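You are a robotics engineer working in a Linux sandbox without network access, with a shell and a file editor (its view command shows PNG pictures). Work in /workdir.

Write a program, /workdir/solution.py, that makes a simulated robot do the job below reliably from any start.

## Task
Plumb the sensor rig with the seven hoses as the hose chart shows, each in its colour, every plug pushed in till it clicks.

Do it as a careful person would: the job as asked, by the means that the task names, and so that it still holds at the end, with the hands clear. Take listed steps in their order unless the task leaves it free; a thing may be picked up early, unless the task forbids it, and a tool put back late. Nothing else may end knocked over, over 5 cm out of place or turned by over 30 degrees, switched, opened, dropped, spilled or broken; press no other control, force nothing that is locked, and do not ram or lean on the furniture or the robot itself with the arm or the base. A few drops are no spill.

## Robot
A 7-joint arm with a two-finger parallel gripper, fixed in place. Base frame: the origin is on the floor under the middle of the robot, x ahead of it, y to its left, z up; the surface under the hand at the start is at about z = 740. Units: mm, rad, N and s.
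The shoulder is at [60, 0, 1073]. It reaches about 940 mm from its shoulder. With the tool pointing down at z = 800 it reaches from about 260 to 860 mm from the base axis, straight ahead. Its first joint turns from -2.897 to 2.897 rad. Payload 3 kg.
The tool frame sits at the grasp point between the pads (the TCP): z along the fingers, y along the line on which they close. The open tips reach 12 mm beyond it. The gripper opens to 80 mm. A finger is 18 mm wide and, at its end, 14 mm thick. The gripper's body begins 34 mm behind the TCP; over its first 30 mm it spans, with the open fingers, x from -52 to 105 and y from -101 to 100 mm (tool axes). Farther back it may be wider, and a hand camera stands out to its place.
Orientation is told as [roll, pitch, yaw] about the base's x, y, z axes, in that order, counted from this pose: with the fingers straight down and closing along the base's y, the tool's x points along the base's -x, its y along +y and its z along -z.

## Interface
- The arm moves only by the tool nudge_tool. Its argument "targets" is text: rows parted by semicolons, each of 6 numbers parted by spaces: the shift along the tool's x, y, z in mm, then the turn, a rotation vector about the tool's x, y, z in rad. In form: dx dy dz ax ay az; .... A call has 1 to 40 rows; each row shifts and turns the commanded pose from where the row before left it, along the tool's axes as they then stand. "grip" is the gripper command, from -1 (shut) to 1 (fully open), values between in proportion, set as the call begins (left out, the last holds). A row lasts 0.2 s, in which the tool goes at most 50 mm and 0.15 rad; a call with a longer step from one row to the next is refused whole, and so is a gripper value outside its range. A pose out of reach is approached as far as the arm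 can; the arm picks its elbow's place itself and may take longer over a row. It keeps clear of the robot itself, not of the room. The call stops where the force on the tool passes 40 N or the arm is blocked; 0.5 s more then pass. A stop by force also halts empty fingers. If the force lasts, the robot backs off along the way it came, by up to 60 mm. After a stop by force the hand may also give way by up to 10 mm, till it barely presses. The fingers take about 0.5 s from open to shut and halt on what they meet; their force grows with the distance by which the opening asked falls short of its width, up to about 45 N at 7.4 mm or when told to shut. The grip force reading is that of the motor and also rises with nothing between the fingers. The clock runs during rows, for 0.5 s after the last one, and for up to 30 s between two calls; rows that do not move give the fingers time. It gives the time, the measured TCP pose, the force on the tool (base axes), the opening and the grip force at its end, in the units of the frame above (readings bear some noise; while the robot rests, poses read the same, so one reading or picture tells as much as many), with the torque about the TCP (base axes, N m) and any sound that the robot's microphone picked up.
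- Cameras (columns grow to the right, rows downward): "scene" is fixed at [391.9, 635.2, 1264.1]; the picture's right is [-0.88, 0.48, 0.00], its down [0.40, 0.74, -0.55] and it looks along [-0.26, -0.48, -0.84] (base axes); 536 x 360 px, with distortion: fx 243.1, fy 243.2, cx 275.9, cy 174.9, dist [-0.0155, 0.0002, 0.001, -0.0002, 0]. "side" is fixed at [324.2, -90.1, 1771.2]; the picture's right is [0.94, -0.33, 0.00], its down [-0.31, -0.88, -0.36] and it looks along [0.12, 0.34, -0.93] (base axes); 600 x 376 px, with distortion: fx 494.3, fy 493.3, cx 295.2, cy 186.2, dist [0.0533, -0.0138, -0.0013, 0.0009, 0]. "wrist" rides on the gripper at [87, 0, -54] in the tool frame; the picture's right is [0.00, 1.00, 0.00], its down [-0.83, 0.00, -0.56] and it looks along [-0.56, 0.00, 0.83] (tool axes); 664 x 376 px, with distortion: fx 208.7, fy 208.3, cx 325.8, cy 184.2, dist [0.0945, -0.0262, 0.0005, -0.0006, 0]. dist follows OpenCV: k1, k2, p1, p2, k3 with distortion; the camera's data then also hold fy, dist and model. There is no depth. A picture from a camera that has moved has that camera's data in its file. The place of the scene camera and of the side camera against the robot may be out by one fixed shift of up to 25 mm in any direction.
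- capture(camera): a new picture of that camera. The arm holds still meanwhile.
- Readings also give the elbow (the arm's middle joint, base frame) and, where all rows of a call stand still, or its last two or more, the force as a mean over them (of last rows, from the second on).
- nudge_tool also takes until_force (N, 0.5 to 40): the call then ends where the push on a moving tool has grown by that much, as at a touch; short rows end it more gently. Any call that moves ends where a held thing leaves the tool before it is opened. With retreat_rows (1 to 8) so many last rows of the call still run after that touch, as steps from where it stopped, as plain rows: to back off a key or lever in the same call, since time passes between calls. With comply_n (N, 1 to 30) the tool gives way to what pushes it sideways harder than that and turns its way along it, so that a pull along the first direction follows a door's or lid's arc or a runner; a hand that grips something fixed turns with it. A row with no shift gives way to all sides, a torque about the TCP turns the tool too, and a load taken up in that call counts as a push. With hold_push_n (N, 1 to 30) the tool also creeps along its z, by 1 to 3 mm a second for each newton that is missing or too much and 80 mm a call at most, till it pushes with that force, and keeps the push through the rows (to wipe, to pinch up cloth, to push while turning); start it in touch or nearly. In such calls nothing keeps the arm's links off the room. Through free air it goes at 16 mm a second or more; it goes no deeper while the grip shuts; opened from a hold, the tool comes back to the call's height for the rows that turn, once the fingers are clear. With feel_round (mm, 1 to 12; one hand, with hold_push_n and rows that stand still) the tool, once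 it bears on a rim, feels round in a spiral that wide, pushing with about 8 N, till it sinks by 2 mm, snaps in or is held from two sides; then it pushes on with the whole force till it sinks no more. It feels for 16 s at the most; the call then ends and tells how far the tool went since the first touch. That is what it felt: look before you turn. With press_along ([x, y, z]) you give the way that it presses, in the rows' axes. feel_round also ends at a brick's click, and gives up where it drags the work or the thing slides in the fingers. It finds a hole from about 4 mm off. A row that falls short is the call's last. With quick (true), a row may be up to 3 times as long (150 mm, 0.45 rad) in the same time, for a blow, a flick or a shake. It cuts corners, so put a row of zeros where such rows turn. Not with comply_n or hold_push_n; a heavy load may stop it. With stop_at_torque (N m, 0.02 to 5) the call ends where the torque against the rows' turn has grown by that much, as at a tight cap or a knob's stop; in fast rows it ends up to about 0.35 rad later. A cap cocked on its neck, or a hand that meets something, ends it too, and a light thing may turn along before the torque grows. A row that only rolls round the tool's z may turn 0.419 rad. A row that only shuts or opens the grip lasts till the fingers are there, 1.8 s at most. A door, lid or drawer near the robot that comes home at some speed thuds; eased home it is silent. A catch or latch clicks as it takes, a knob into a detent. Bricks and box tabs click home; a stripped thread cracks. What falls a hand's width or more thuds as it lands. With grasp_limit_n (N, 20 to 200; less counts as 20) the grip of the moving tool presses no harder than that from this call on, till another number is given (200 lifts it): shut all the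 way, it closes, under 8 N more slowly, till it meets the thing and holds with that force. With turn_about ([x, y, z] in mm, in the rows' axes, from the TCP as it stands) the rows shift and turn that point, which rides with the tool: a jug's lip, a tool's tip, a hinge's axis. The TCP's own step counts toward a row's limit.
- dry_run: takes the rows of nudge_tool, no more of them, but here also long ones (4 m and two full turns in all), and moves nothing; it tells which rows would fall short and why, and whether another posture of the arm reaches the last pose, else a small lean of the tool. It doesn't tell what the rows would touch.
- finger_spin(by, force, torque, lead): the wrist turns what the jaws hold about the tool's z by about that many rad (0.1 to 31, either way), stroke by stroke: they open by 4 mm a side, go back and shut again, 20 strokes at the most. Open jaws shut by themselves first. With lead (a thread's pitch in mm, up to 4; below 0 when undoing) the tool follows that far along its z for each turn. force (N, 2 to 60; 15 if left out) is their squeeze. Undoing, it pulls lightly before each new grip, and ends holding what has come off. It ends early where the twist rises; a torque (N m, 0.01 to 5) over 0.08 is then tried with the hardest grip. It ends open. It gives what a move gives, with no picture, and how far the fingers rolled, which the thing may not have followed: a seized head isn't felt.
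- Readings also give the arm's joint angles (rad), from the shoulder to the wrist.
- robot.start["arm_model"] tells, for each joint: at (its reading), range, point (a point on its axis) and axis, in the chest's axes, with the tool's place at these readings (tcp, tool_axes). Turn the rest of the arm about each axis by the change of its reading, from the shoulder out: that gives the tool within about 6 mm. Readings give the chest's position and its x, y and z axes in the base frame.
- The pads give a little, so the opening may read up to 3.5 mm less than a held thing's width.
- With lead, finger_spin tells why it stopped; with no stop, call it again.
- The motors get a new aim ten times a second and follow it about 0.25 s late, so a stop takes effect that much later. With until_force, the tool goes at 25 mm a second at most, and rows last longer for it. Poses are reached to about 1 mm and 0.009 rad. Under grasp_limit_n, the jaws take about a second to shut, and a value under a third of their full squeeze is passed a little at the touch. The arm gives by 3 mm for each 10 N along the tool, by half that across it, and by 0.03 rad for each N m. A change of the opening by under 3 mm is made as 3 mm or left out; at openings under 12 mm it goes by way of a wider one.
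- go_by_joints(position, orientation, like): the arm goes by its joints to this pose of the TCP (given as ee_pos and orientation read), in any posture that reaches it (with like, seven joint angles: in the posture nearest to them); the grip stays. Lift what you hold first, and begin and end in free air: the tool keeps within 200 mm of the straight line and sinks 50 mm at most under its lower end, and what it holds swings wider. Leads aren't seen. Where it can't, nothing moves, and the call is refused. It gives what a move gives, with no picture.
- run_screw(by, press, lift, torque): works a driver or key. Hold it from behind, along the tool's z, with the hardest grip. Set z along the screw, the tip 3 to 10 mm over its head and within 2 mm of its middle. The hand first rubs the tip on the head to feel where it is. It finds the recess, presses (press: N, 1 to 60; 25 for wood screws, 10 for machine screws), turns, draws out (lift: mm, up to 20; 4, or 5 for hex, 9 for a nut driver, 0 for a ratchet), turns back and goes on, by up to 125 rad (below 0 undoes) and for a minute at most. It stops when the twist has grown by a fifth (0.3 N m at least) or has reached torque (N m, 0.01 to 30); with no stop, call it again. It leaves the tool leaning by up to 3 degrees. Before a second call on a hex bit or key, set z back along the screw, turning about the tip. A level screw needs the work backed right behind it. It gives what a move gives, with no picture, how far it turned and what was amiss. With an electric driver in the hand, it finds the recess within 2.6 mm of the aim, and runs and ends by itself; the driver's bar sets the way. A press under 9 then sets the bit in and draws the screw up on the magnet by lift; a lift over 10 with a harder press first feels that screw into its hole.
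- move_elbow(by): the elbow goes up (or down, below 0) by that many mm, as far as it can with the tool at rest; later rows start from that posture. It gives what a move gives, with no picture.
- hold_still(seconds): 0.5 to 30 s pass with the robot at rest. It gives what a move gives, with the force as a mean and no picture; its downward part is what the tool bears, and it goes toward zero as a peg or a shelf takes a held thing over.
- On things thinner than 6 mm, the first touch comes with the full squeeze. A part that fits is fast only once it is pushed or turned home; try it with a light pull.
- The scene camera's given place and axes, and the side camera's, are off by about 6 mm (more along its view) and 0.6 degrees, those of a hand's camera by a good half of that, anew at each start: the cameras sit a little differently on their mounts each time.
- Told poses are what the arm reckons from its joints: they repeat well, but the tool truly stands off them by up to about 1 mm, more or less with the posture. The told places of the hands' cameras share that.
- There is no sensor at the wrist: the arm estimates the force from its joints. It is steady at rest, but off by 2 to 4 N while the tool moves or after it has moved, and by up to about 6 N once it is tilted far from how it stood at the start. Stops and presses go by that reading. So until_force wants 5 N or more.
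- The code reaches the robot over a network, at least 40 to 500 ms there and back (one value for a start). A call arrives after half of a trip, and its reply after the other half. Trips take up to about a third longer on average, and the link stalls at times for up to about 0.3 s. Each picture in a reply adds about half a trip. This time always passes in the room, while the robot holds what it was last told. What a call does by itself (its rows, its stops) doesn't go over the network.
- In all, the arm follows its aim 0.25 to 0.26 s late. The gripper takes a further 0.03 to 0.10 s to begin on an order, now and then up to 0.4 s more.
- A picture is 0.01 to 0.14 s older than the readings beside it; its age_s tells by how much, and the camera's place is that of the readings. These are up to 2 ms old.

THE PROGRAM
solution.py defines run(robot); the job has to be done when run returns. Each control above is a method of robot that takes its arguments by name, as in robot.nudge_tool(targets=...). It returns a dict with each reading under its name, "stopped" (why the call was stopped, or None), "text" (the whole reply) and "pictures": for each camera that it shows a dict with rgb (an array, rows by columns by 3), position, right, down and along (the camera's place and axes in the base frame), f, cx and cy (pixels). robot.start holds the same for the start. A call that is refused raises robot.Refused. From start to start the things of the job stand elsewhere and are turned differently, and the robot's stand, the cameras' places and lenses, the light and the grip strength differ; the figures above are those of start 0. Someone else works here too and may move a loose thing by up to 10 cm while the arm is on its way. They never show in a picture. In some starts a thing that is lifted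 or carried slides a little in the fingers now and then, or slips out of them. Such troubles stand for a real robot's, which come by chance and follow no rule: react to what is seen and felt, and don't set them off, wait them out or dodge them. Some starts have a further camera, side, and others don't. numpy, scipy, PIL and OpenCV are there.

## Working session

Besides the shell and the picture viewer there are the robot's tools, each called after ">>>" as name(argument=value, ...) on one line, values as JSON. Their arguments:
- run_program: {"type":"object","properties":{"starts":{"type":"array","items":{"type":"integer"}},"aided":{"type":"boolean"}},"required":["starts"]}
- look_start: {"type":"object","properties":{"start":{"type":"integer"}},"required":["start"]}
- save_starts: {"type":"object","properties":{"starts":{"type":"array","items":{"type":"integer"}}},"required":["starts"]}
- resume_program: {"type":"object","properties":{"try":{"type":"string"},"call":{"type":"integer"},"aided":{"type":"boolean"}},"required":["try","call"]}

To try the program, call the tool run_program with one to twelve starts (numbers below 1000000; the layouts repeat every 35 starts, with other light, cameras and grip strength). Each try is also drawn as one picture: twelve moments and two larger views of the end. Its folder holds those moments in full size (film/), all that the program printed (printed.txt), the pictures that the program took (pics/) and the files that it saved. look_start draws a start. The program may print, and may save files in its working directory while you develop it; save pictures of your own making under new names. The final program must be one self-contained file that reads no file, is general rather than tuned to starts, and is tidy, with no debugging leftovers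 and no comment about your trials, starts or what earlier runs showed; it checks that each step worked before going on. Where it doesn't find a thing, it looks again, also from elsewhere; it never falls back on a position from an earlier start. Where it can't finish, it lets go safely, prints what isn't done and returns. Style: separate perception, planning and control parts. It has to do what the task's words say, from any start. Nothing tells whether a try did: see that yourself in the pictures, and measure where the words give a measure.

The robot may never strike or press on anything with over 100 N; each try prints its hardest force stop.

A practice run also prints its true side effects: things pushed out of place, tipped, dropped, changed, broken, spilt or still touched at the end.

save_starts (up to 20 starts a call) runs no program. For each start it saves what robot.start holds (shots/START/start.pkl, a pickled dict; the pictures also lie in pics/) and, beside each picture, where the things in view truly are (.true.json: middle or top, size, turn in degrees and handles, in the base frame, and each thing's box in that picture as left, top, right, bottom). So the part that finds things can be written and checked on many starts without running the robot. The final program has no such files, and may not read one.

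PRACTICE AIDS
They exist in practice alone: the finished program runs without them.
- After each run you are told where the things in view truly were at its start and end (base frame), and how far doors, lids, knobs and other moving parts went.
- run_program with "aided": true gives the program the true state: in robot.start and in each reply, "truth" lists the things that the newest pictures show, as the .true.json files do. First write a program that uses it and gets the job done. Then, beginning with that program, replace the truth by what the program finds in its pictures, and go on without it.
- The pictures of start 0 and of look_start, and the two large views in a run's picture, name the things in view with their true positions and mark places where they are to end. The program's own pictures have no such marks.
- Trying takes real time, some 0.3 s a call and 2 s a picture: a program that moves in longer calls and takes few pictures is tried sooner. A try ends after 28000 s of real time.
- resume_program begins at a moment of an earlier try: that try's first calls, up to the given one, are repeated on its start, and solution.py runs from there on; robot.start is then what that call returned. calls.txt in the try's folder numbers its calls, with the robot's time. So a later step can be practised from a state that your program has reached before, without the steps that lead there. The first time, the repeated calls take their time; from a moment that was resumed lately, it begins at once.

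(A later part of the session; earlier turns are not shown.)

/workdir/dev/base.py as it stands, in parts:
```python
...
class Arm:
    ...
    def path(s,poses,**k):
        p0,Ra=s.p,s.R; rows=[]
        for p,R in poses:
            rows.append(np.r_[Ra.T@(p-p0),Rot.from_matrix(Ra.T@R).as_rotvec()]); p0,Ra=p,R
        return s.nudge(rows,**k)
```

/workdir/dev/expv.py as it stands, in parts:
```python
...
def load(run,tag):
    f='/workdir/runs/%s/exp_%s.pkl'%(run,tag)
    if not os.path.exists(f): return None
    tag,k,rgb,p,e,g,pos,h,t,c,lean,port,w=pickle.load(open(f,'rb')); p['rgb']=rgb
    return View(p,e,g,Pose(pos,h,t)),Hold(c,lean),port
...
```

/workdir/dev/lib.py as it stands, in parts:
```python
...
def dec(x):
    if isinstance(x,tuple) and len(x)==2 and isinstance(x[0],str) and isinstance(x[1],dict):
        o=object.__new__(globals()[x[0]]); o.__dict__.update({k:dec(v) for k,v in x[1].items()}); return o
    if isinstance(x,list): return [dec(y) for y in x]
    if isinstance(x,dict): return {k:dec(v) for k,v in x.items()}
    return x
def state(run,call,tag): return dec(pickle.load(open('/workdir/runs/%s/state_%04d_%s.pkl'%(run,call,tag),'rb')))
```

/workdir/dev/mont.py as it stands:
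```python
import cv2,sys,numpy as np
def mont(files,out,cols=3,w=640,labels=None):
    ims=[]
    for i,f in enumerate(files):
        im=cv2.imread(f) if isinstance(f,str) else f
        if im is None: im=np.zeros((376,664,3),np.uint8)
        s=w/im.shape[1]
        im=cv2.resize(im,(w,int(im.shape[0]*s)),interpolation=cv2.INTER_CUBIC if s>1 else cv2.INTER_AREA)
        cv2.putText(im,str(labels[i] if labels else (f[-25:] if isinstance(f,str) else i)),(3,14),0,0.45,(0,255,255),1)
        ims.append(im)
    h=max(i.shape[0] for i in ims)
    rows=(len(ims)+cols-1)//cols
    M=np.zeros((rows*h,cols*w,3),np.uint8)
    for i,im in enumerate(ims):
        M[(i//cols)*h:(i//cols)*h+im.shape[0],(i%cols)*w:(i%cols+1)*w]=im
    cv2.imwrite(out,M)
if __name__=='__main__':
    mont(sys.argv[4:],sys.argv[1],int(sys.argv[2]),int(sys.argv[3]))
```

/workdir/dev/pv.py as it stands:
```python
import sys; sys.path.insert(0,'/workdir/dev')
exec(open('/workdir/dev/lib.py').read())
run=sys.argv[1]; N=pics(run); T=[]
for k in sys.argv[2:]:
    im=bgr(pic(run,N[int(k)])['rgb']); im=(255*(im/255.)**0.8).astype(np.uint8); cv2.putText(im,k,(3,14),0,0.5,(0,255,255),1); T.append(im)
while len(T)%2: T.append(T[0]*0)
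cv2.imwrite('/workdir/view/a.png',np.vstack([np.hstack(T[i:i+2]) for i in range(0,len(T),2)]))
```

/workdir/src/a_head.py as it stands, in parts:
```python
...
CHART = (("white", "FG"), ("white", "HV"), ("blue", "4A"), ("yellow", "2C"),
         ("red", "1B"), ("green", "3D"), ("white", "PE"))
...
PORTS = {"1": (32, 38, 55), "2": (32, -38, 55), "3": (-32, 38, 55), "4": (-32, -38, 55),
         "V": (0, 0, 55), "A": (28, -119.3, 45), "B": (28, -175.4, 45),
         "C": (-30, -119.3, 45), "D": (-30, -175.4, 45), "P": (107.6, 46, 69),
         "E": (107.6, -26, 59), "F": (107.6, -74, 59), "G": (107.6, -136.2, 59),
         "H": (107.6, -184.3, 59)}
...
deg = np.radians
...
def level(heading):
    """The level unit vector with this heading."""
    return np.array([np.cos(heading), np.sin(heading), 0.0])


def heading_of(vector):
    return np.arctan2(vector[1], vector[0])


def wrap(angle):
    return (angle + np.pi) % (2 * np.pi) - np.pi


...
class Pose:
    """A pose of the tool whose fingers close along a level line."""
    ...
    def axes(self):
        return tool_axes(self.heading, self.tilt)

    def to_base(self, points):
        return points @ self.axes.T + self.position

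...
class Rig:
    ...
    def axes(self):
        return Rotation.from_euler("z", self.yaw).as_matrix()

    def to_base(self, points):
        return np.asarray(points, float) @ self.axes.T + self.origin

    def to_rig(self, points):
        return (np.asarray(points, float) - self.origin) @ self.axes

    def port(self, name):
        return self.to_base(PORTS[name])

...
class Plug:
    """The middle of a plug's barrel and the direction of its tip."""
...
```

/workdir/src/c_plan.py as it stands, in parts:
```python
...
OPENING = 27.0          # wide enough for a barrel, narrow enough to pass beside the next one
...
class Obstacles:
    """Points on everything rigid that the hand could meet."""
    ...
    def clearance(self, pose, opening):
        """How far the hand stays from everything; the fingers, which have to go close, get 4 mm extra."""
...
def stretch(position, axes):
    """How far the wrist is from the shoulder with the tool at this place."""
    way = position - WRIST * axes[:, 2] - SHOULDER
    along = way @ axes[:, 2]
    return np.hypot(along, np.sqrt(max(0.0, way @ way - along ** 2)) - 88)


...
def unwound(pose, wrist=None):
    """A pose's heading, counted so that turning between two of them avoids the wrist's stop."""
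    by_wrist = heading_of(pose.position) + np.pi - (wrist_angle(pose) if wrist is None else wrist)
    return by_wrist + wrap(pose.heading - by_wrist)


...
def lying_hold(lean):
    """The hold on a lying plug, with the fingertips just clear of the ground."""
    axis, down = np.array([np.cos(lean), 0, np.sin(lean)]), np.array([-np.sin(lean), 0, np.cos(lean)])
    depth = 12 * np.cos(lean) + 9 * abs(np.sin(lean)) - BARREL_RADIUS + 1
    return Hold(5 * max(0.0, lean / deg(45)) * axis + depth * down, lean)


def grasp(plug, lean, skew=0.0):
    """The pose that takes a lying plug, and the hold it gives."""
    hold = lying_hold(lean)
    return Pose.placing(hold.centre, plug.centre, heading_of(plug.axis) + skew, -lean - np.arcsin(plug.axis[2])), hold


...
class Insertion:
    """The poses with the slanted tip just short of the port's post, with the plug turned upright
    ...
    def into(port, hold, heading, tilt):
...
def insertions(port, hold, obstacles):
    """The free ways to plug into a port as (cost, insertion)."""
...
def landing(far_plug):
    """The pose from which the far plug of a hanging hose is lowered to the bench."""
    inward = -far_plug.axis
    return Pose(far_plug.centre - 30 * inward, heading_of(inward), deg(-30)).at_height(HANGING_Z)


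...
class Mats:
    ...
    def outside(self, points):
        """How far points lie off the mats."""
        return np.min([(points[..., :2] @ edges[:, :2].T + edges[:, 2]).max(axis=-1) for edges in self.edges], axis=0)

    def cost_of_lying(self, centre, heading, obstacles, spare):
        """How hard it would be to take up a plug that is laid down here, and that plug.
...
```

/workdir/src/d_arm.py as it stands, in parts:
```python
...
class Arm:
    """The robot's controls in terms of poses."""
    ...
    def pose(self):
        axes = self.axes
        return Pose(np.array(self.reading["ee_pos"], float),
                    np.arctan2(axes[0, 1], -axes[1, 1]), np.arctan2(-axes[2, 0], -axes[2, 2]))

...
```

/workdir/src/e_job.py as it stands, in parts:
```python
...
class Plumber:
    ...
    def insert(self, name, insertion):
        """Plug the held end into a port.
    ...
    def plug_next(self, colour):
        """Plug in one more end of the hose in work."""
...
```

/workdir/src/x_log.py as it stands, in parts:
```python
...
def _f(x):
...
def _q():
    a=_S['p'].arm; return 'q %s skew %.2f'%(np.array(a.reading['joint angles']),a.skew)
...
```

View /workdir/view/a.png

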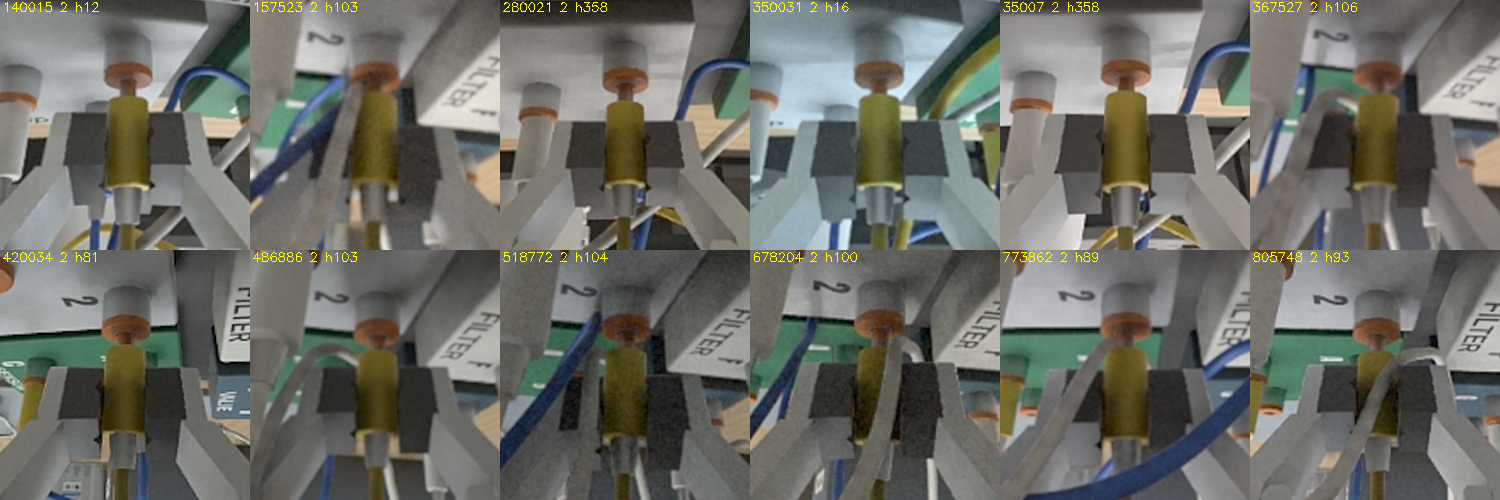

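```bash
cd /workdir && grep -vE 'pic [0-9]+$|elbow|unfold' runs/045_start420034/log.txt | sed -n '/>> insert \[E/,$p' | grep -vE 'push|regrip|find_hole|turn_up|seat ' | cut -c1-150 | head -60; echo; grep -E 'TROUBLE|#[0-9]+|>> ' runs/037_start420034/log.txt | sed -n '/insert \[F/,/blue/p' | cut -c1-150;  echo; grep -B6 -A3 -E 'force' runs/045_start805748/log.txt | cut -c1-220; echo; grep -B8 -A6 TROUBLE runs/045_start486886/log.txt | cut -c1-200
```

```text
1558.3 >> insert [E Ins(Pose([120 -15  82] h222 t20))] call 885 q [ 0.2  0.2  0.2  2.   0.4  0.8 -1.6] skew 0.19
1607.9 >> plug_next [white] call 919 q [ 0.2  0.6  0.1  1.4 -0.1  1.4  0. ] skew 0.09
1617.3 loose_plugs  -> [Plug([  85 -355    6] h235 r-0)]
1636.0 sweep_clear  -> [19.6 17.1  0. ]
1640.6 pick TROUBLE the grasp missed the barrel Pose([ 109 -356   22] h253 t-45)
1640.6 plug_next TROUBLE the grasp missed the barrel Pose([ 109 -356   22] h253 t-45)
1663.8 >> plug_next [white] call 956 q [ 0.1  0.6  0.2  1.4 -0.1  1.4  0. ] skew 0.13
1674.0 loose_plugs  -> [Plug([  93 -368   14] h238 r-0)]
1692.4      #975 Pose([ 103 -372   27] h249 t-45) F [-1.2, 1.2, -0.6] 27.0  stopped in row 4: the arm was blocked (forearm on something outside); the 
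1692.4 sweep_clear  -> [20.6 15.9  0. ]
1695.7      #976 Pose([ 111 -371   39] h251 t-46) F [-1.6, -0.8, -0.4] 27.0  stopped in row 9: the arm was blocked (forearm on something outside); the
1699.4 pick TROUBLE the grasp missed the barrel Pose([ 111 -371   40] h251 t-46)
1699.4 plug_next TROUBLE the grasp missed the barrel Pose([ 111 -371   40] h251 t-46)
1721.4 >> plug_next [white] call 992 q [ 0.1  0.6  0.2  1.4 -0.1  1.4  0. ] skew 0.14
1733.1 loose_plugs  -> [Plug([  93 -368   14] h238 r-0)]
1752.9 sweep_clear  -> [20.7 15.7  0. ]
1755.4      #1012 Pose([ 112 -373   37] h254 t-46) F [-1.9, 0.9, -1.3] 27.0  stopped in row 5: the arm was blocked (forearm on something outside); the
1759.1 pick TROUBLE the grasp missed the barrel Pose([ 112 -373   38] h253 t-46)
1759.1 plug_next TROUBLE the grasp missed the barrel Pose([ 112 -373   38] h253 t-46)
1803.2    draw_out False   ball [106.4 118.8  -5.9] true [107.4 119.7  13.1] hand [-2.7 -1.  12.1] tilt 3 F [  1.7 -10.4  -1.9] 
1819.5 unplug TROUBLE the plug in port H did not come out Pose([ 104 -183   81] h132 t21)
1839.1 >> plug_next [white] call 1066 q [ 0.2  0.6  0.1  1.4 -0.1  1.4 -0. ] skew 0.08
1849.9 loose_plugs  -> []
1857.7 loose_plugs  -> [Plug([  97 -372    6] h239 r-0)]
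1875.7      #1091 Pose([ 101 -369   27] h260 t-46) F [-0.8, -1.0, 0.5] 27.0  stopped in row 10: the arm was blocked (forearm on something outside); th
1878.4      #1092 Pose([ 101 -370   27] h259 t-46) F [-1.9, 0.3, -1.0] 27.0  stopped in row 10: the arm was blocked (forearm on something outside); th
1881.9 sweep_clear  -> [17.5 19.2  0. ]
1888.2 pick TROUBLE the grasp missed the barrel Pose([ 118 -372   28] h259 t-46)
1888.2 plug_next TROUBLE the grasp missed the barrel Pose([ 118 -372   28] h259 t-46)
1910.7 >> plug_next [white] call 1112 q [ 0.1  0.6  0.2  1.4 -0.1  1.4  0. ] skew 0.13
1920.8 loose_plugs  -> [Plug([ 102 -371    6] h236 r-0)]
1937.7      #1128 Pose([ 109 -365   30] h263 t-46) F [-1.2, -0.5, -0.3] 27.0  stopped in row 9: the arm was blocked (forearm on something outside); th
1940.6      #1129 Pose([ 109 -367   31] h263 t-46) F [-1.0, 0.3, 0.3] 27.0  stopped in row 11: the arm was blocked (forearm on something outside); the
1944.2 sweep_clear  -> [16.1 20.4  0. ]
1950.2 pick TROUBLE the grasp missed the barrel Pose([ 133 -369   27] h263 t-45)
1950.2 plug_next TROUBLE the grasp missed the barrel Pose([ 133 -369   27] h263 t-45)
1994.9    draw_out False   ball [106.6 117.8  -5.1] true [107.2 118.7  13.1] hand [-2.5 -0.6 13. ] tilt 1 F [-1.   1.1 -9. ] 
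2011.2 unplug TROUBLE the plug in port H did not come out Pose([ 102 -180   78] h131 t21)
2030.7 >> plug_next [white] call 1187 q [ 0.2  0.6  0.1  1.4 -0.1  1.4  0. ] skew 0.08
2041.5 loose_plugs  -> []
2049.4 loose_plugs  -> [Plug([ 101 -369    6] h241 r-0)]
2067.7 held slide -1.3 y 1.2 score 0.56 pic 214 hand [-1.   0.5 10.9] lean 46
2067.7 pick  -> Plug([ 100 -366    7] h243 r0)
2067.7 >> carry [Pose([  9 -14  78] h122 t20) [728.3 197.1 798.9]] call 1216 q [ 0.2  1.3 -0.1  1.  -1.   0.8 -1.4] skew 0.04
2082.5 >> insert [V Ins(Pose([  9 -14  78] h122 t20))] call 1218 q [ 0.3 -0.1  0.1  2.5 -0.3  0.4  0.7] skew 0.14

 199.0 >> insert [F Ins(Pose([121 -84  82] h142 t20))] call 111 q [ 0.4  0.2 -0.   2.1 -0.   0.5  0.1] skew 0.01
 238.1 >> plug_next [white] call 134 q [ 0.4  0.2 -0.   2.2 -0.1  0.4  0.1] skew 0.01
 267.8 >> lay_out [Ins(Pose([ 125 -198   76] h142 t20)) Plug([   3 -378   14] h242 r0)] call 154 q [-0.   1.  -0.1  1.3  0.5  1.3  0.5] skew 0.12
 293.2 >> insert [H Ins(Pose([ 125 -198   76] h142 t20))] call 159 q [ 0.3  0.6 -0.   1.8  0.   0.4 -0.1] skew 0.01
 344.8 >> plug_next [white] call 192 q [ 0.3  0.4  0.   1.9  0.   0.5 -0.1] skew 0.00
 354.6 pick TROUBLE the plug cannot be reached Pose([  -8 -289  203] h122 t-12)
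 354.6 plug_next TROUBLE the plug cannot be reached Pose([  -8 -289  203] h122 t-12)
 371.6 >> plug_next [white] call 213 q [ 0.1  0.6  0.2  1.4 -0.1  1.4  0. ] skew 0.14
 382.1 pick TROUBLE the plug cannot be reached Pose([  -7 -287  204] h122 t-12)
 382.1 plug_next TROUBLE the plug cannot be reached Pose([  -7 -287  204] h122 t-12)
 397.6 >> plug_next [white] call 234 q [ 0.1  0.6  0.2  1.4 -0.1  1.4  0. ] skew 0.14
 407.5 pick TROUBLE the plug cannot be reached Pose([  -5 -287  203] h122 t-12)
 407.5 plug_next TROUBLE the plug cannot be reached Pose([  -5 -287  203] h122 t-12)
 444.6 >> lay_out [Ins(Pose([ 111 -190   84] h122 t25)) Plug([ -59 -327   14] h221 r0)] call 268 q [ 0.2  0.6  0.1  1.9 -0.2  0.3  0.3] skew 0.09
 473.3 >> insert [H Ins(Pose([ 111 -190   84] h122 t25))] call 273 q [ 0.2  0.5  0.   1.9 -0.4  0.3  0.6] skew 0.09
 529.3 >> plug_next [white] call 308 q [ 0.2  0.4  0.1  1.9 -0.4  0.4  0.6] skew 0.09
 554.6 >> carry [Pose([  9 -14  78] h122 t20) [728.5 197.  798.5]] call 328 q [ 0.2  1.1 -0.1  1.2 -0.8  1.2 -0.9] skew 0.02
 568.6 >> insert [V Ins(Pose([  9 -14  78] h122 t20))] call 330 q [ 0.3 -0.1  0.1  2.5 -0.3  0.4  0.7] skew 0.13
 605.6 >> plug_next [blue] call 352 q [ 0.4 -0.1  0.   2.6 -0.4  0.4  0.8] skew 0.08

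 507.1    pic 55
 508.9    pic 56
 508.9 loose_plugs  -> [Plug([  28 -372   14] h257 r-0)]
 514.8    pic 57
 517.2    pic 58
 517.2 measure Plug([  28 -371   15] h257 r0)  side 0.90 pic 58
 522.2      #312 Pose([  30 -366   24] h257 t-45) F [-0.3, 1.8, -1.8] 27.0  stopped in row 10: the force on the tool passed its limit at 40 N (the readings are from after the stop); the 
 524.0    pic 59
 524.0 held slide -1.6 y 1.1 score 0.58 pic 59 
 524.0 pick  -> Plug([  28 -371   15] h257 r0)

 604.4    elbow q [ 2.5 -0.4 -1.6  2.9 -0.8  1.2  0.2] skew 1.42 > q [ 2.3 -0.1 -1.4  2.9 -0.5  1.1 -0. ] skew 1.32 
 604.4    pic 61
 606.8    pic 62
 606.8 measure Plug([-115  241   15] h255 r0) true d [ 1.3 -0.7  0.1] rise 0 side 0.90 pic 62
 613.7    pic 63
 613.7 held slide -0.5 y 1.2 score 0.61 pic 63 hand [-3.1 -0.2 11.2] lean 45
 613.7 pick  -> Plug([-115  241   15] h255 r0)
 613.7 >> lay_out [Ins(Pose([ -24 -135   68] h113 t20)) Plug([   0 -337   14] h278 r0)] call 369 q [ 1.7  0.6 -0.8  2.7 -0.   0.7 -0.6] skew 0.94
 633.9 lay_out TROUBLE a pose was out of reach Pose([   4 -367  254] h97 t-27)
 633.9 plug_next TROUBLE a pose was out of reach Pose([   4 -367  254] h97 t-27)
 633.9 plan_set_down  -> Plug([-108  291   14] h165 r0)
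 666.8    elbow q [ 2.3  0.6 -2.   2.5  0.6  1.7 -0.1] skew 1.93 > q [ 2.6  0.4 -2.3  2.5  0.5  1.6  0.1] skew 2.23 
 684.4 set_down  -> None
 689.5 unfold q [ 1.4 -0.5 -1.1  2.6 -0.   1.4  0.7] skew 1.11 > q [ 0.5 -0.5  0.   2.5  0.   1.1 -0.7] skew 0.02 
 692.8    pic 64
 694.4    pic 65
```

```bash
cd /workdir && python3 dev/pinch.py 045 2 && grep -nE 'pic (2[6-9]|3[0-9])$' runs/045_start420034/log.txt | head -20 | tr '\n' ';'; python3 dev/pv.py 045_start420034 31 32 34 35; python3 -c "
import cv2,numpy as np
a=cv2.imread('/workdir/view/a.png'); b=cv2.imread('/workdir/view/p2.png'); b=cv2.resize(b,(a.shape[1],b.shape[0]*a.shape[1]//b.shape[1])); cv2.imwrite('/workdir/view/a.png',np.vstack([a,b]))"
```

```text
52: 202.1    pic 26;53: 202.1 sight slide 0.1 y -0.2 score 0.51 port 0.90 [-0.3 -0.   0. ] pic 26;60: 247.0    pic 27;61: 249.8    pic 28;63: 258.8    pic 29;64: 261.5    pic 30;65: 261.5 measure Plug([ -80 -273   15] h75 r0) true d [0.9 1.5 0.5] rise 0 side 1.16 pic 30;66: 269.4    pic 31;71: 296.1    pic 32;72: 298.2    pic 33;73: 299.7    pic 34;74: 299.7 sight slide -1.0 y -0.8 score 0.36 port 0.90 [ 0.2 -0.1  0. ] pic 34;83: 363.1    pic 35;84: 364.8    pic 36;89: 377.0    pic 37;90: 379.7    pic 38;91: 382.4    pic 39;92: 382.4 inspect lost set() pic 39;
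```

View /workdir/view/a.png

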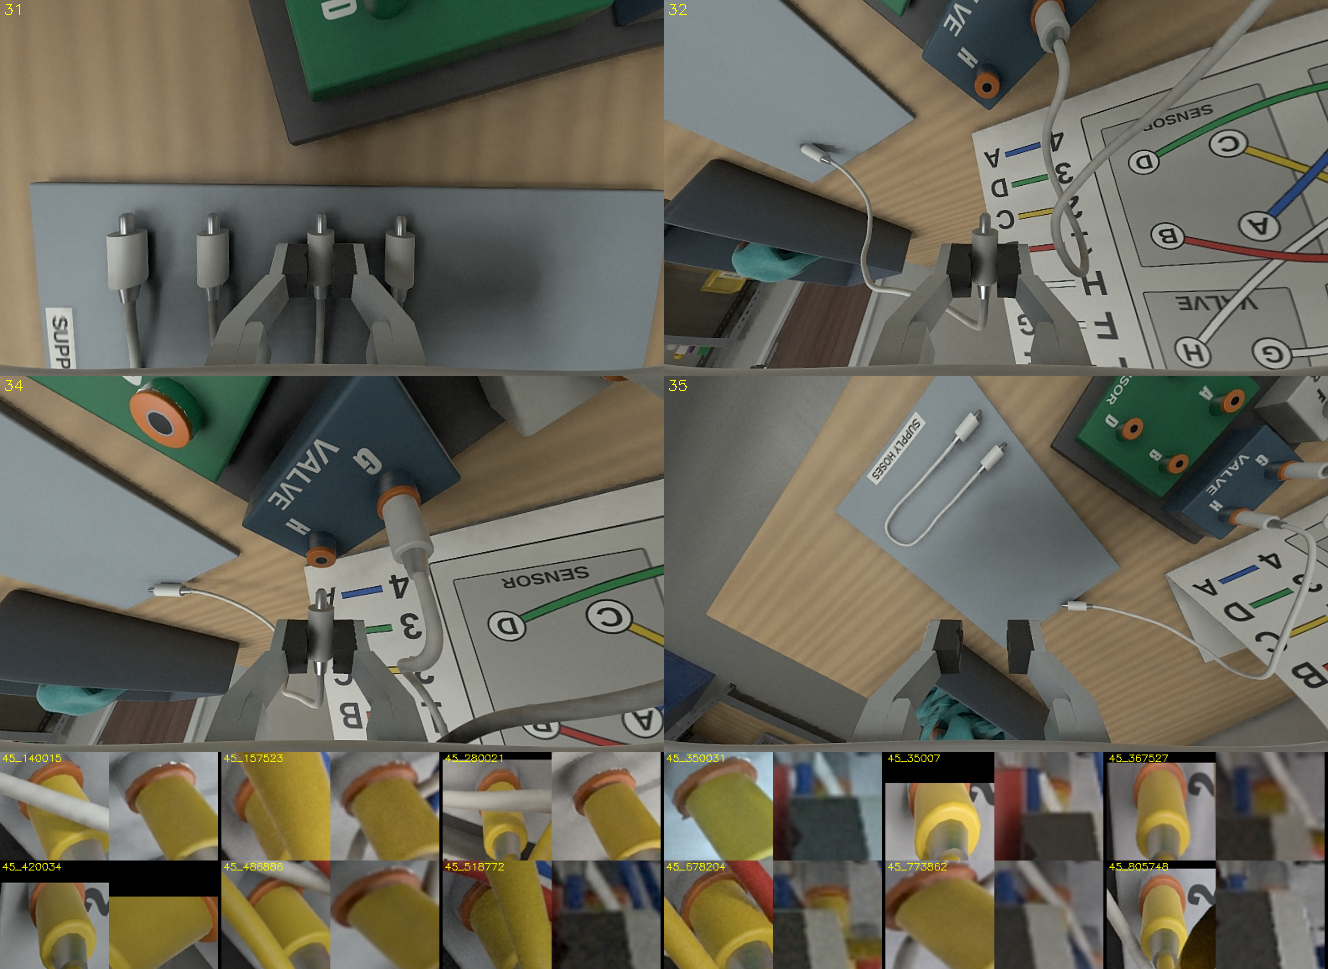

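```bash
cd /workdir && cat > dev/drift4.py <<'EOF'
import sys,os,re; sys.path.insert(0,'/workdir/dev')
exec(open('/workdir/dev/lib.py').read())
rows=[]
for run in sorted(r for r in os.listdir('/workdir/runs') if r[:3] in sys.argv[1].split(',')):
    L=open('/workdir/runs/%s/log.txt'%run).read()
    for f in sorted(glob.glob('/workdir/runs/%s/state_*_lay_out.pkl'%run)):
        s=dec(pickle.load(open(f,'rb'))); st=s['st']; rig=st['rig']; ins,far=s['args'][:2]; call=int(f.split('_')[-3])
        i=re.search(r'>> lay_out .* call %d '%call,L).end(); T=L[i:]
        name=re.search(r'>> insert \[(\w)',T)
        m=re.search(r'loose_plugs  -> \[(.*)\]',T)
        if not m or not name or 'TROUBLE' in T[:m.start()]: continue
        name=name.group(1); P=[np.array([float(x) for x in p]) for p in re.findall(r'Plug\(\[ *(-?\d+) +(-?\d+) +(-?\d+)\] h(\d+)',m.group(1))]
        plan=rig.to_rig(far.centre); port=np.array(PORTS[name],float)
        P=[p for p in P if abs(wrap(deg(p[3])-heading_of(p[:3]-port)))<1.6]
        if not P: continue
        p=min(P,key=lambda p:np.linalg.norm(p[:2]-plan[:2]))
        turn=np.degrees(unwound(ins.home)-unwound(landing(far))); b=np.degrees(heading_of(plan-port))
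        prev=[dec(pickle.load(open(g,'rb')))['st'] for g in sorted(glob.glob('/workdir/runs/%s/state_*_plug_next.pkl'%run)) if int(g.split('_')[-3])<call][-1]
        colour=[c for c,x in CHART if name in x][0]; tw=[q for q in prev['lying'][colour] if 20<np.linalg.norm(q.centre-st['taken'].centre)<45]
        curl=np.sign(np.cross(st['taken'].axis,tw[0].centre-st['taken'].centre)[2]) if tw else 0
        rows.append((name,curl,turn,b%360,np.degrees(wrap(heading_of(p[:3]-port)-deg(b))),np.linalg.norm((p[:3]-port)[:2]),np.degrees(wrap(deg(p[3]-b))),np.linalg.norm(rig.to_base(p[:3])[:2]),run[1:3]+'_'+run[9:]))
pickle.dump(rows,open('/tmp/drift.pkl','wb'))
for r in sorted(rows):
    if r[0] in sys.argv[2]: print('%s curl %2d turn %4.0f bearing %3.0f drawn %4.0f dist %3.0f head %4.0f radial %3.0f %s'%r)
EOF
python3 dev/drift4.py 037,038,045 H
```

```text
H curl -1 turn  -13 bearing 261 drawn   -0 dist 241 head    5 radial 879 38_741976
H curl -1 turn  -10 bearing 253 drawn    0 dist 242 head    8 radial 853 45_805748
H curl -1 turn  -10 bearing 253 drawn    0 dist 240 head   10 radial 852 38_805748
H curl -1 turn   -9 bearing 260 drawn   -0 dist 234 head   14 radial 826 45_678204
H curl -1 turn   -9 bearing 260 drawn   -1 dist 234 head   12 radial 824 38_678204
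H curl -1 turn   26 bearing 214 drawn    4 dist 245 head   15 radial 733 45_773862
H curl -1 turn   26 bearing 214 drawn    4 dist 241 head   17 radial 733 38_773862
H curl -1 turn   26 bearing 276 drawn    6 dist 235 head   29 radial 844 45_140015
H curl -1 turn   29 bearing 287 drawn    5 dist 230 head   21 radial 821 37_350031
H curl -1 turn   32 bearing 273 drawn    7 dist 243 head   12 radial 865 38_518772
H curl -1 turn   32 bearing 273 drawn    6 dist 242 head   13 radial 863 45_518772
H curl -1 turn   32 bearing 284 drawn    6 dist 243 head   17 radial 823 37_105014
H curl -1 turn   35 bearing 281 drawn    5 dist 230 head   17 radial 806 45_350031
H curl -1 turn   38 bearing 275 drawn    4 dist 251 head   13 radial 872 45_157523
H curl -1 turn   51 bearing 263 drawn    9 dist 230 head   16 radial 799 38_646316
H curl -1 turn   51 bearing 268 drawn   10 dist 231 head   12 radial 833 45_35007
H curl -1 turn   53 bearing 266 drawn   18 dist 221 head   25 radial 797 37_280021
H curl -1 turn   56 bearing 262 drawn   27 dist 240 head   34 radial 905 38_710090
H curl -1 turn   57 bearing 260 drawn    8 dist 238 head    5 radial 845 45_367527
H curl -1 turn   59 bearing 261 drawn   13 dist 227 head   14 radial 771 38_614430
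H curl -1 turn   59 bearing 281 drawn    9 dist 250 head   10 radial 897 37_315028
H curl -1 turn   60 bearing 282 drawn   11 dist 239 head    3 radial 881 37_140015
H curl -1 turn   62 bearing 257 drawn   12 dist 234 head   11 radial 764 45_280021
H curl -1 turn   63 bearing 252 drawn   10 dist 241 head   16 radial 831 38_455000
H curl -1 turn   64 bearing 254 drawn   15 dist 219 head   16 radial 869 37_245020
H curl -1 turn   67 bearing 254 drawn    9 dist 238 head    7 radial 837 37_210018
H curl -1 turn   68 bearing 245 drawn    9 dist 233 head    9 radial 831 38_550658
H curl -1 turn   71 bearing 271 drawn   13 dist 238 head   11 radial 899 37_70008
H curl -1 turn   72 bearing 277 drawn    9 dist 233 head    7 radial 856 37_35007
H curl -1 turn   73 bearing 242 drawn   10 dist 234 head   21 radial 841 38_582544
H curl -1 turn   77 bearing 236 drawn   13 dist 218 head   10 radial 734 38_486886
H curl -1 turn   77 bearing 236 drawn   14 dist 227 head   10 radial 742 45_486886
H curl -1 turn   79 bearing 233 drawn   27 dist 180 head  -18 radial 865 45_420034
H curl -1 turn   80 bearing 238 drawn   10 dist 231 head    2 radial 881 37_385022
H curl -1 turn   80 bearing 242 drawn   28 dist 228 head  -18 radial 925 37_420034
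H curl -1 turn   82 bearing 258 drawn   14 dist 236 head   15 radial 891 37_175016
H curl  0 turn   81 bearing 221 drawn    3 dist 213 head  -11 radial 771 37_420034
```

```bash
cd /workdir && cat > /tmp/a.py <<'EOF'
import sys; sys.path.insert(0,'/workdir/dev')
exec(open('/workdir/dev/lib.py').read())
s=state('045_start420034',146,'lay_out'); st=s['st']; rig=st['rig']; mats=st['mats']
print('yaw',np.degrees(rig.yaw),rig.origin,st['holding'])
spare=[p for v in st['lying'].values() for p in v]
ob=Obstacles(rig,st['seated'],spare,mats)
for hold in (st['holding'],lying_hold(deg(45))):
  for name in 'HV':
    best={}
    for c,i in insertions(rig.port(name),hold,ob):
        h=int(round(np.degrees(i.home.heading-rig.yaw)))%360
        if c<best.get(h,(99,))[0]: best[h]=(c,np.degrees(i.home.tilt))
    print(name,' '.join('%d/%d:%.0f'%(h,best[h][1],best[h][0]) for h in sorted(best)))
for name in 'HV':
    print(name,' '.join('%d:%.0f'%(b,mats.cost_of_lying(rig.port(name)+220*level(rig.yaw+deg(b)),rig.yaw+deg(b),ob,spare)[0]) for b in range(180,300,4) if name=='H') or ' '.join('%d:%.0f'%(b,mats.cost_of_lying(rig.port(name)+220*level(rig.yaw+deg(b)),rig.yaw+deg(b),ob,spare)[0]) for b in range(0,360,10)))
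for h in range(40,130,10):
    print(h,[(t,round(stretch(i.home.position,i.home.axes)),round(ob.clearance(i.home,22.),1),round(ob.clearance(i.at_post,12.),1),round(ob.clearance(i.firm,22.),1)) for t in (5,10,15,20) for i in [Insertion.into(rig.port('H'),st['holding'],rig.yaw+deg(h),deg(t))]])
pl=Plug(rig.to_base((75,-361,14)),level(rig.yaw+deg(215)))
for lean in (45,35,30,15,0):
    print(lean,[(sk,round(stretch(p.position,p.axes)),round(ob.clearance(p,OPENING))) for sk in (-20,0,10,20,30) for p in [grasp(pl,deg(lean),deg(sk))[0]]])
EOF
python3 /tmp/a.py | sed 's/np.float64//g'
```

```text
yaw 58.420349256618806 [515.  201.9 739.9] Hold(centre=array([-1.8,  0. ,  9.8]), lean=(0.5235987755982988))
H 112/29:34 122/29:24 132/20:16 142/20:9 152/20:12 162/20:1 172/20:1 182/20:1 192/20:1 202/20:1 212/20:1 222/20:4 232/25:5 242/29:18 322/10:30 332/14:31
V 2/25:21 12/25:55 22/25:86 42/10:69 52/10:26 62/10:16 72/14:10 82/20:6 92/20:1 102/20:1 112/20:1 122/20:1 132/20:1 142/20:1 152/20:1 162/20:1 172/20:1 182/20:1 192/20:1 202/20:1 212/20:1 222/20:1 232/20:1 242/20:1 252/20:1 262/20:1 272/20:1 282/20:1 292/20:1 302/20:1 312/14:7 322/14:7 332/14:7 342/20:2 352/20:8
H 112/25:27 122/25:20 132/25:5 142/20:9 152/20:13 162/20:1 172/20:1 182/20:1 192/20:1 202/20:1 212/20:1 222/20:1 232/20:1 242/29:11 322/10:31 332/14:30
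V 2/25:21 12/25:57 22/25:88 42/10:69 52/10:26 62/10:16 72/14:10 82/20:6 92/20:1 102/20:1 112/20:1 122/20:1 132/20:1 142/20:1 152/20:1 162/20:1 172/20:1 182/20:1 192/20:1 202/20:1 212/20:1 222/20:1 232/20:1 242/20:1 252/20:1 262/20:1 272/20:1 282/20:1 292/20:1 302/20:1 312/14:7 322/14:7 332/14:7 342/20:4 352/20:8
H 180:313 184:448 188:455 192:411 196:357 200:315 204:323 208:178 212:133 216:82 220:54 224:50 228:34 232:17 236:3 240:3 244:5 248:28 252:61 256:95 260:129 264:312 268:323 272:353 276:381 280:409 284:437 288:463 292:487 296:511
V 0:513 10:436 20:360 30:441 40:481 50:423 60:368 70:354 80:329 90:336 100:372 110:360 120:324 130:396 140:472 150:549 160:624 170:696 180:669 190:593 200:517 210:443 220:374 230:328 240:302 250:401 260:348 270:304 280:331 290:369 300:428 310:500 320:576 330:653 340:657 350:587
40 [(5, 614, (-0.9), (13.2), (1.7)), (10, 618, (-4.0), (8.5), (-1.1)), (15, 622, (-9.8), (5.6), (-8.5)), (20, 627, (-8.5), (-0.1), (-6.4))]
50 [(5, 610, (4.5), (16.6), (7.9)), (10, 610, (-0.5), (12.6), (1.9)), (15, 611, (-4.7), (9.8), (-4.0)), (20, 613, (-9.5), (5.7), (-7.7))]
60 [(5, 605, (-3.7), (16.5), (-2.8)), (10, 603, (-5.4), (11.2), (-6.4)), (15, 601, (-8.3), (3.5), (-6.4)), (20, 600, (-9.2), (-0.6), (-9.2))]
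70 [(5, 601, (-3.4), (6.3), (-5.3)), (10, 596, (-4.9), (1.7), (-6.7)), (15, 591, (-8.6), (-3.4), (-7.7)), (20, 587, (-10.7), (-3.4), (-8.6))]
80 [(5, 597, (-3.3), (-3.4), (-5.1)), (10, 589, (-5.9), (-3.4), (-6.4)), (15, 581, (-7.0), (-6.0), (-7.2)), (20, 575, (-11.2), (-6.0), (-8.5))]
90 [(5, 593, (-3.1), (-6.4), (-5.0)), (10, 583, (-4.3), (-6.4), (-6.1)), (15, 573, (-6.4), (-6.4), (-6.4)), (20, 565, (-6.4), (-6.4), (-6.4))]
100 [(5, 590, (-1.9), (-9.7), (-3.5)), (10, 578, (-1.9), (-9.7), (-3.2)), (15, 566, (-1.9), (-8.0), (-2.5)), (20, 556, (-1.9), (-7.1), (-1.9))]
110 [(5, 588, (-0.4), (-10.7), (-0.6)), (10, 574, (-0.4), (-10.1), (-0.4)), (15, 561, (-0.1), (-6.4), (-0.4)), (20, 549, (1.9), (-5.6), (-0.4))]
120 [(5, 586, (5.4), (-9.6), (2.9)), (10, 571, (5.4), (-9.6), (5.4)), (15, 557, (5.4), (-4.0), (5.4)), (20, 544, (6.5), (-2.1), (5.4))]
45 [(-20, 803, 18), (0, 753, -20), (10, 728, -29), (20, 704, -9), (30, 683, 18)]
35 [(-20, 783, 31), (0, 743, 7), (10, 723, 6), (20, 704, 20), (30, 687, 31)]
30 [(-20, 774, 33), (0, 739, 29), (10, 721, 30), (20, 705, 36), (30, 690, 36)]
15 [(-20, 747, 34), (0, 729, 37), (10, 720, 42), (20, 712, 39), (30, 704, 37)]
0 [(-20, 725, 28), (0, 725, 27), (10, 725, 34), (20, 725, 45), (30, 725, 44)]
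```

```bash
cd /workdir && cat > /tmp/go.py <<'EOF'
def far(tag):
    p=_S['p']; r=p.arm.robot.capture(camera='side'); c=p.arm.pose.position
    T=[t for t in r.get('truth') or [] if 'white hose plug' in t['name']]
    L('FAR',tag,_f(p.arm.pose),'roll %.0f'%np.degrees(np.arcsin(p.arm.axes[2,1])),[(p.rig.to_rig(np.array(t['centre'])).round().astype(int).tolist(),t['tilt']) for t in T if p.rig.to_rig(np.array(t['centre']))[1]<-200 and p.rig.to_rig(np.array(t['centre']))[0]>-115],_q())
_mv=Arm.move
def _move(s,*poses,**k):
    if len(poses)==4 and k.get('speed')==100:
        far('before')
        a,b,c,d=poses
        mid=lambda f: Pose(c.position+f*(d.position-c.position),c.heading+f*wrap(d.heading-c.heading),c.tilt+f*(d.tilt-c.tilt))
        for i,q in enumerate((a,b,c,mid(0.33),mid(0.66),d)): _mv(s,q,**k); far(i)
        raise _Cap
    else: _mv(s,*poses,**k)
Arm.move=_move
def go(p,args):
    p.plug_next('white')
EOF
python3 dev/res.py 045_start420034 126 plug_next /tmp/go.py; sh dev/mk.sh src/x_log.py src/x_resume.py; sed -n 124,128p runs/045_start420034/calls.txt
```

```text
1936 solution.py
124 228.9 s nudge_tool
125 230.4 s nudge_tool
126 237.7 s nudge_tool
127 239.3 s nudge_tool
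128 241.3 s go_by_joints
```

>>> resume_program(try="045_start420034", call=126, aided=true)

```text
start 420034: the program ran to its end; ended at 304 s after 37 calls; force stops 0; side effects: rig hose white1 a is still touched; picture: runs/046_start420034/film.png
truly, at the start (base frame, mm): red hose middle [282.0, 414.0, 751.0]; red hose plug middle [327.0, 331.0, 754.0], turned 40.0 degrees; red hose plug middle [356.0, 355.0, 754.0], turned -140.0 degrees; white hose middle [847.0, -1.0, 751.0]; white hose plug middle [771.0, 53.0, 754.0], turned -136.0 degrees; white hose plug middle [798.0, 79.0, 754.0], turned 43.0 degrees; white hose middle [781.0, -63.0, 751.0]; white hose plug middle [705.0, -8.0, 754.0], turned -136.0 degrees; white hose plug middle [733.0, 18.0, 754.0], turned 43.0 degrees; white hose middle [715.0, -124.0, 751.0]; white hose plug middle [639.0, -70.0, 754.0], turned -136.0 degrees; white hose plug middle [667.0, -44.0, 754.0], turned 43.0 degrees; yellow hose middle [227.0, 367.0, 751.0]; yellow hose plug middle [271.0, 285.0, 754.0], turned -138.0 degrees; yellow hose plug middle [301.0, 309.0, 754.0], turned -139.0 degrees; green hose middle [393.0, 506.0, 751.0]
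truly, at the end (base frame, mm): red hose middle [282.0, 414.0, 751.0]; red hose plug middle [327.0, 331.0, 754.0], turned 40.0 degrees; red hose plug middle [356.0, 355.0, 754.0], turned -140.0 degrees; white hose middle [705.0, 241.0, 868.0]; white hose plug middle [687.0, 222.0, 809.0], turned -160.0 degrees; white hose plug middle [635.0, 254.0, 809.0], turned 145.0 degrees; white hose middle [821.0, 113.0, 862.0]; white hose plug middle [753.0, 201.0, 901.0], turned 179.0 degrees; white hose plug middle [850.0, -5.0, 759.0], turned -17.0 degrees; white hose middle [715.0, -124.0, 751.0]; white hose plug middle [639.0, -70.0, 755.0], turned -138.0 degrees; white hose plug middle [667.0, -44.0, 755.0], turned 100.0 degrees; yellow hose middle [227.0, 367.0, 751.0]; yellow hose plug middle [271.0, 285.0, 754.0], turned -138.0 degrees; yellow hose plug middle [301.0, 309.0, 754.0], turned -139.0 degrees; green hose middle [393.0, 506.0, 751.0]
^^^^^^^^^^^^^^^^^^^^^^^^^^
  File "solution.py", line 1927, in _move
    raise _Cap
<run_path>._Cap

seated FG
```

```bash
cd /workdir; grep -E 'FAR|>>|pick' runs/046*/log.txt | cut -c1-220; python3 - <<'EOF'
import glob,cv2,numpy as np
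F=sorted(glob.glob('/workdir/runs/046*/pics/*_side.png'))[-7:]; print(F[-1])
T=[cv2.resize(cv2.imread(f)[60:376,260:600],None,fx=1.1,fy=1.1) for f in F]; T+=[T[0]*0]*(8-len(T))
cv2.imwrite('/workdir/view/a.png',np.vstack([np.hstack(T[:4]),np.hstack(T[4:])]))
EOF
```

```text
 237.7 >> plug_next [white] call 126 q [ 0.4  0.2  0.   2.2 -0.1  0.4  0.1] skew 0.03
 269.7 pick  -> Plug([ -81 -273   15] h74 r0)
 269.7 >> lay_out [Ins(Pose([ 122 -201   76] h132 t20)) Plug([ -26 -359   14] h233 r0)] call 146 q [ 0.   1.  -0.1  1.3  0.5  1.3  0.5] skew 0.12
 291.0 FAR before Pose([ -46 -381  362] h47 t-26) roll 11 [([-42, -379, 353], 87), ([-83, -426, 64], 4)] q [-0.1  0.8 -0.2  0.9  0.6  1.6  1. ] skew 0.09
 292.5 FAR 0 Pose([ -45 -382  342] h48 t-26) roll 9 [([-42, -380, 333], 86), ([-82, -433, 44], 3)] q [-0.1  0.8 -0.2  0.9  0.6  1.6  1. ] skew 0.08
 294.4 FAR 1 Pose([ -36 -370  285] h50 t-28) roll 5 [([-33, -368, 276], 88), ([-88, -434, 28], 17)] q [-0.1  0.9 -0.1  0.8  0.6  1.6  1. ] skew 0.07
 297.4 FAR 2 Pose([  15 -303  214] h53 t0) roll -0 [([15, -304, 204], 60), ([-85, -423, 26], 31)] q [ 0.4  0.7 -0.4  1.4  0.3  1.1  1.2] skew 0.27
 299.4 FAR 3 Pose([  51 -270  200] h79 t6) roll -0 [([51, -272, 190], 55), ([-68, -430, 24], 42)] q [ 0.4  0.6 -0.3  1.5  0.1  0.9  0.8] skew 0.24
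 301.3 FAR 4 Pose([  86 -236  185] h104 t13) roll 0 [([86, -238, 175], 48), ([-55, -421, 19], 63)] q [ 0.4  0.6 -0.2  1.7  0.   0.7  0.5] skew 0.19
 303.2 FAR 5 Pose([ 122 -201  170] h132 t20) roll -0 [([124, -203, 160], 41), ([-2, -393, 19], 63)] q [ 0.4  0.6 -0.1  1.8 -0.   0.4  0.1] skew 0.06
/workdir/runs/046_start420034/pics/194_side.png
```

View /workdir/view/a.png

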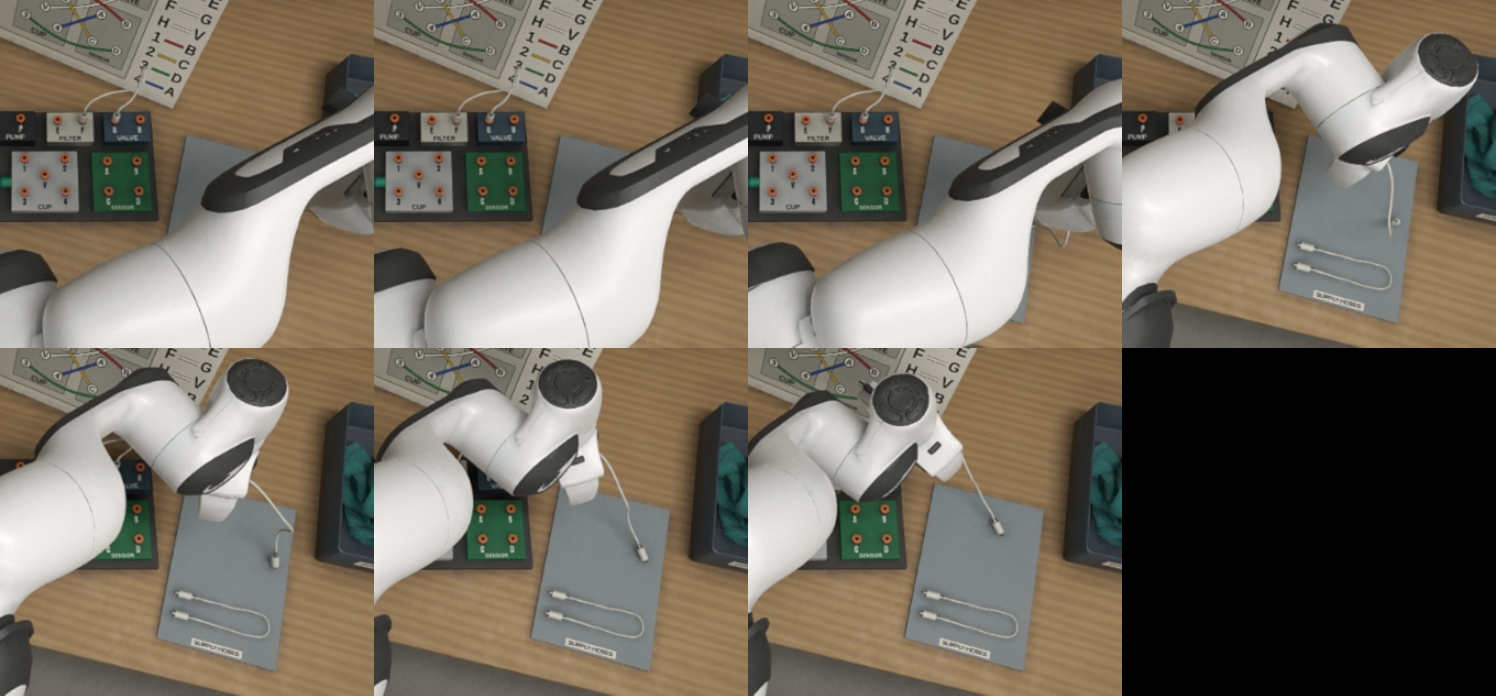

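```bash
cd /workdir && python3 - <<'EOF'
s=open('dev/drift4.py').read()
s=s.replace("run[1:3]+'_'+run[9:]))","run[1:3]+'_'+run[9:]+' out %.0f lean %.0f roll %.0f'%(st['mats'].outside(far.centre+90*far.axis),np.degrees(st['holding'].lean),stretch(landing(far).position,landing(far).axes)-705)))")
s=s.replace("    if r[0] in sys.argv[2]:","    if r[0] in sys.argv[2] or abs(r[4]-0.19*r[2])>9 or r[5]<205 or abs(r[6]-r[4])>25:")
s+='''
O=np.array([float(r[-1].split()[2]) for r in rows]); A=np.array([abs(r[4]-0.19*r[2])>9 or r[5]<205 or abs(r[6]-r[4])>25 for r in rows])
for lo,hi in ((-200,-20),(-20,0),(0,10),(10,20),(20,30),(30,40),(40,60),(60,200)): m=(O>=lo)&(O<hi); print(lo,hi,m.sum(),A[m].sum(),''.join(sorted(r[0] for r,k in zip(rows,m) if k)))
'''
open('dev/drift4.py','w').write(s)
EOF
python3 dev/drift4.py 037,038,045 -
```

```text
1 curl  1 turn    9 bearing 131 drawn   16 dist 238 head   -4 radial 373 37_315028 out 30 lean 45 roll -368
3 curl  1 turn    0 bearing 102 drawn   -5 dist 212 head  -33 radial 655 37_140015 out 24 lean 45 roll -106
3 curl  1 turn    3 bearing 102 drawn   -6 dist 202 head  -31 radial 448 38_455000 out 34 lean 45 roll -312
A curl  0 turn   25 bearing 235 drawn   -8 dist 226 head   18 radial 667 38_773862 out 25 lean 45 roll -66
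C curl  0 turn   28 bearing 275 drawn    0 dist 220 head  -27 radial 670 45_486886 out -15 lean 45 roll -2
C curl  1 turn   13 bearing 281 drawn   -1 dist 231 head  -27 radial 675 38_646316 out -7 lean 45 roll -25
C curl  1 turn   13 bearing 280 drawn   -2 dist 231 head  -27 radial 779 45_805748 out -5 lean 45 roll 77
C curl  1 turn   13 bearing 280 drawn   -2 dist 230 head  -28 radial 778 38_805748 out -5 lean 45 roll 77
C curl  1 turn   13 bearing 285 drawn   -2 dist 230 head  -28 radial 791 38_741976 out -5 lean 45 roll 90
C curl  1 turn   15 bearing 278 drawn    0 dist 226 head  -25 radial 682 38_486886 out -19 lean 45 roll 6
C curl  1 turn   15 bearing 284 drawn    1 dist 226 head  -25 radial 655 45_280021 out -22 lean 45 roll -23
C curl  1 turn   15 bearing 285 drawn   -2 dist 231 head  -27 radial 772 37_175016 out -38 lean 45 roll 68
C curl  1 turn   16 bearing 290 drawn   -7 dist 226 head  -32 radial 642 45_350031 out -42 lean 45 roll -51
C curl  1 turn   17 bearing 278 drawn   -1 dist 224 head  -29 radial 767 38_582544 out -42 lean 45 roll 76
C curl  1 turn   17 bearing 284 drawn   -0 dist 223 head  -26 radial 740 45_678204 out -4 lean 45 roll 43
C curl  1 turn   17 bearing 284 drawn   -1 dist 227 head  -26 radial 743 38_678204 out -4 lean 45 roll 43
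C curl  1 turn   17 bearing 285 drawn    1 dist 224 head  -28 radial 698 45_140015 out -36 lean 45 roll -19
C curl  1 turn   19 bearing 287 drawn    1 dist 229 head  -25 radial 653 37_105014 out -59 lean 45 roll -59
C curl  1 turn   20 bearing 281 drawn    5 dist 224 head  -23 radial 744 37_210018 out -32 lean 45 roll 30
G curl -1 turn   58 bearing 266 drawn   15 dist 230 head  -24 radial 792 38_646316 out 12 lean 40 roll 14
G curl -1 turn   79 bearing 241 drawn   19 dist 235 head  -30 radial 852 38_773862 out -38 lean 30 roll 15
H curl -1 turn   56 bearing 262 drawn   27 dist 240 head   34 radial 905 38_710090 out 56 lean 35 roll 103
H curl -1 turn   79 bearing 233 drawn   27 dist 180 head  -18 radial 865 45_420034 out 2 lean 30 roll 44
H curl -1 turn   80 bearing 242 drawn   28 dist 228 head  -18 radial 925 37_420034 out 17 lean 30 roll 91
H curl  0 turn   81 bearing 221 drawn    3 dist 213 head  -11 radial 771 37_420034 out -28 lean 70 roll -23
P curl -1 turn  -54 bearing 110 drawn  -13 dist 149 head   43 radial 685 45_350031 out -14 lean 45 roll -89
P curl -1 turn    4 bearing 119 drawn    6 dist 222 head   34 radial 424 45_486886 out -58 lean 45 roll -371
P curl -1 turn   68 bearing 121 drawn    3 dist 227 head    7 radial 480 37_35007 out -42 lean 45 roll -300
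P curl  0 turn   -1 bearing 121 drawn    5 dist 218 head   30 radial 491 38_773862 out -20 lean 45 roll -331
P curl  1 turn  -79 bearing 119 drawn  -21 dist 218 head   12 radial 630 37_315028 out -32 lean 45 roll -241
P curl  1 turn  -79 bearing 121 drawn  -45 dist 138 head    8 radial 715 37_70008 out -47 lean 45 roll -225
-200 -20 68 13 111133AAAAAAAAAAAAAAAAACCCCCCCCCCCCCCCCCCCCCGGGGGGGGGGHPPPPPPPPPPPPP
-20 0 81 10 11111111113333333333333333333AAAAAAAAAAAAAAAACCCCCCCCCCCCGGGGGHHPPPPPPPPPPPPPPPPP
0 10 41 1 111111111333333ACGGGGGGGGGGGGGGGHHHHHPPPP
10 20 27 2 111111111113333333CCGGGGGHP
20 30 9 2 3AAGHHHPP
30 40 8 2 113HHHHH
40 60 16 1 HHHHHHHHHHHHHHHH
60 200 4 0 HHHH
```

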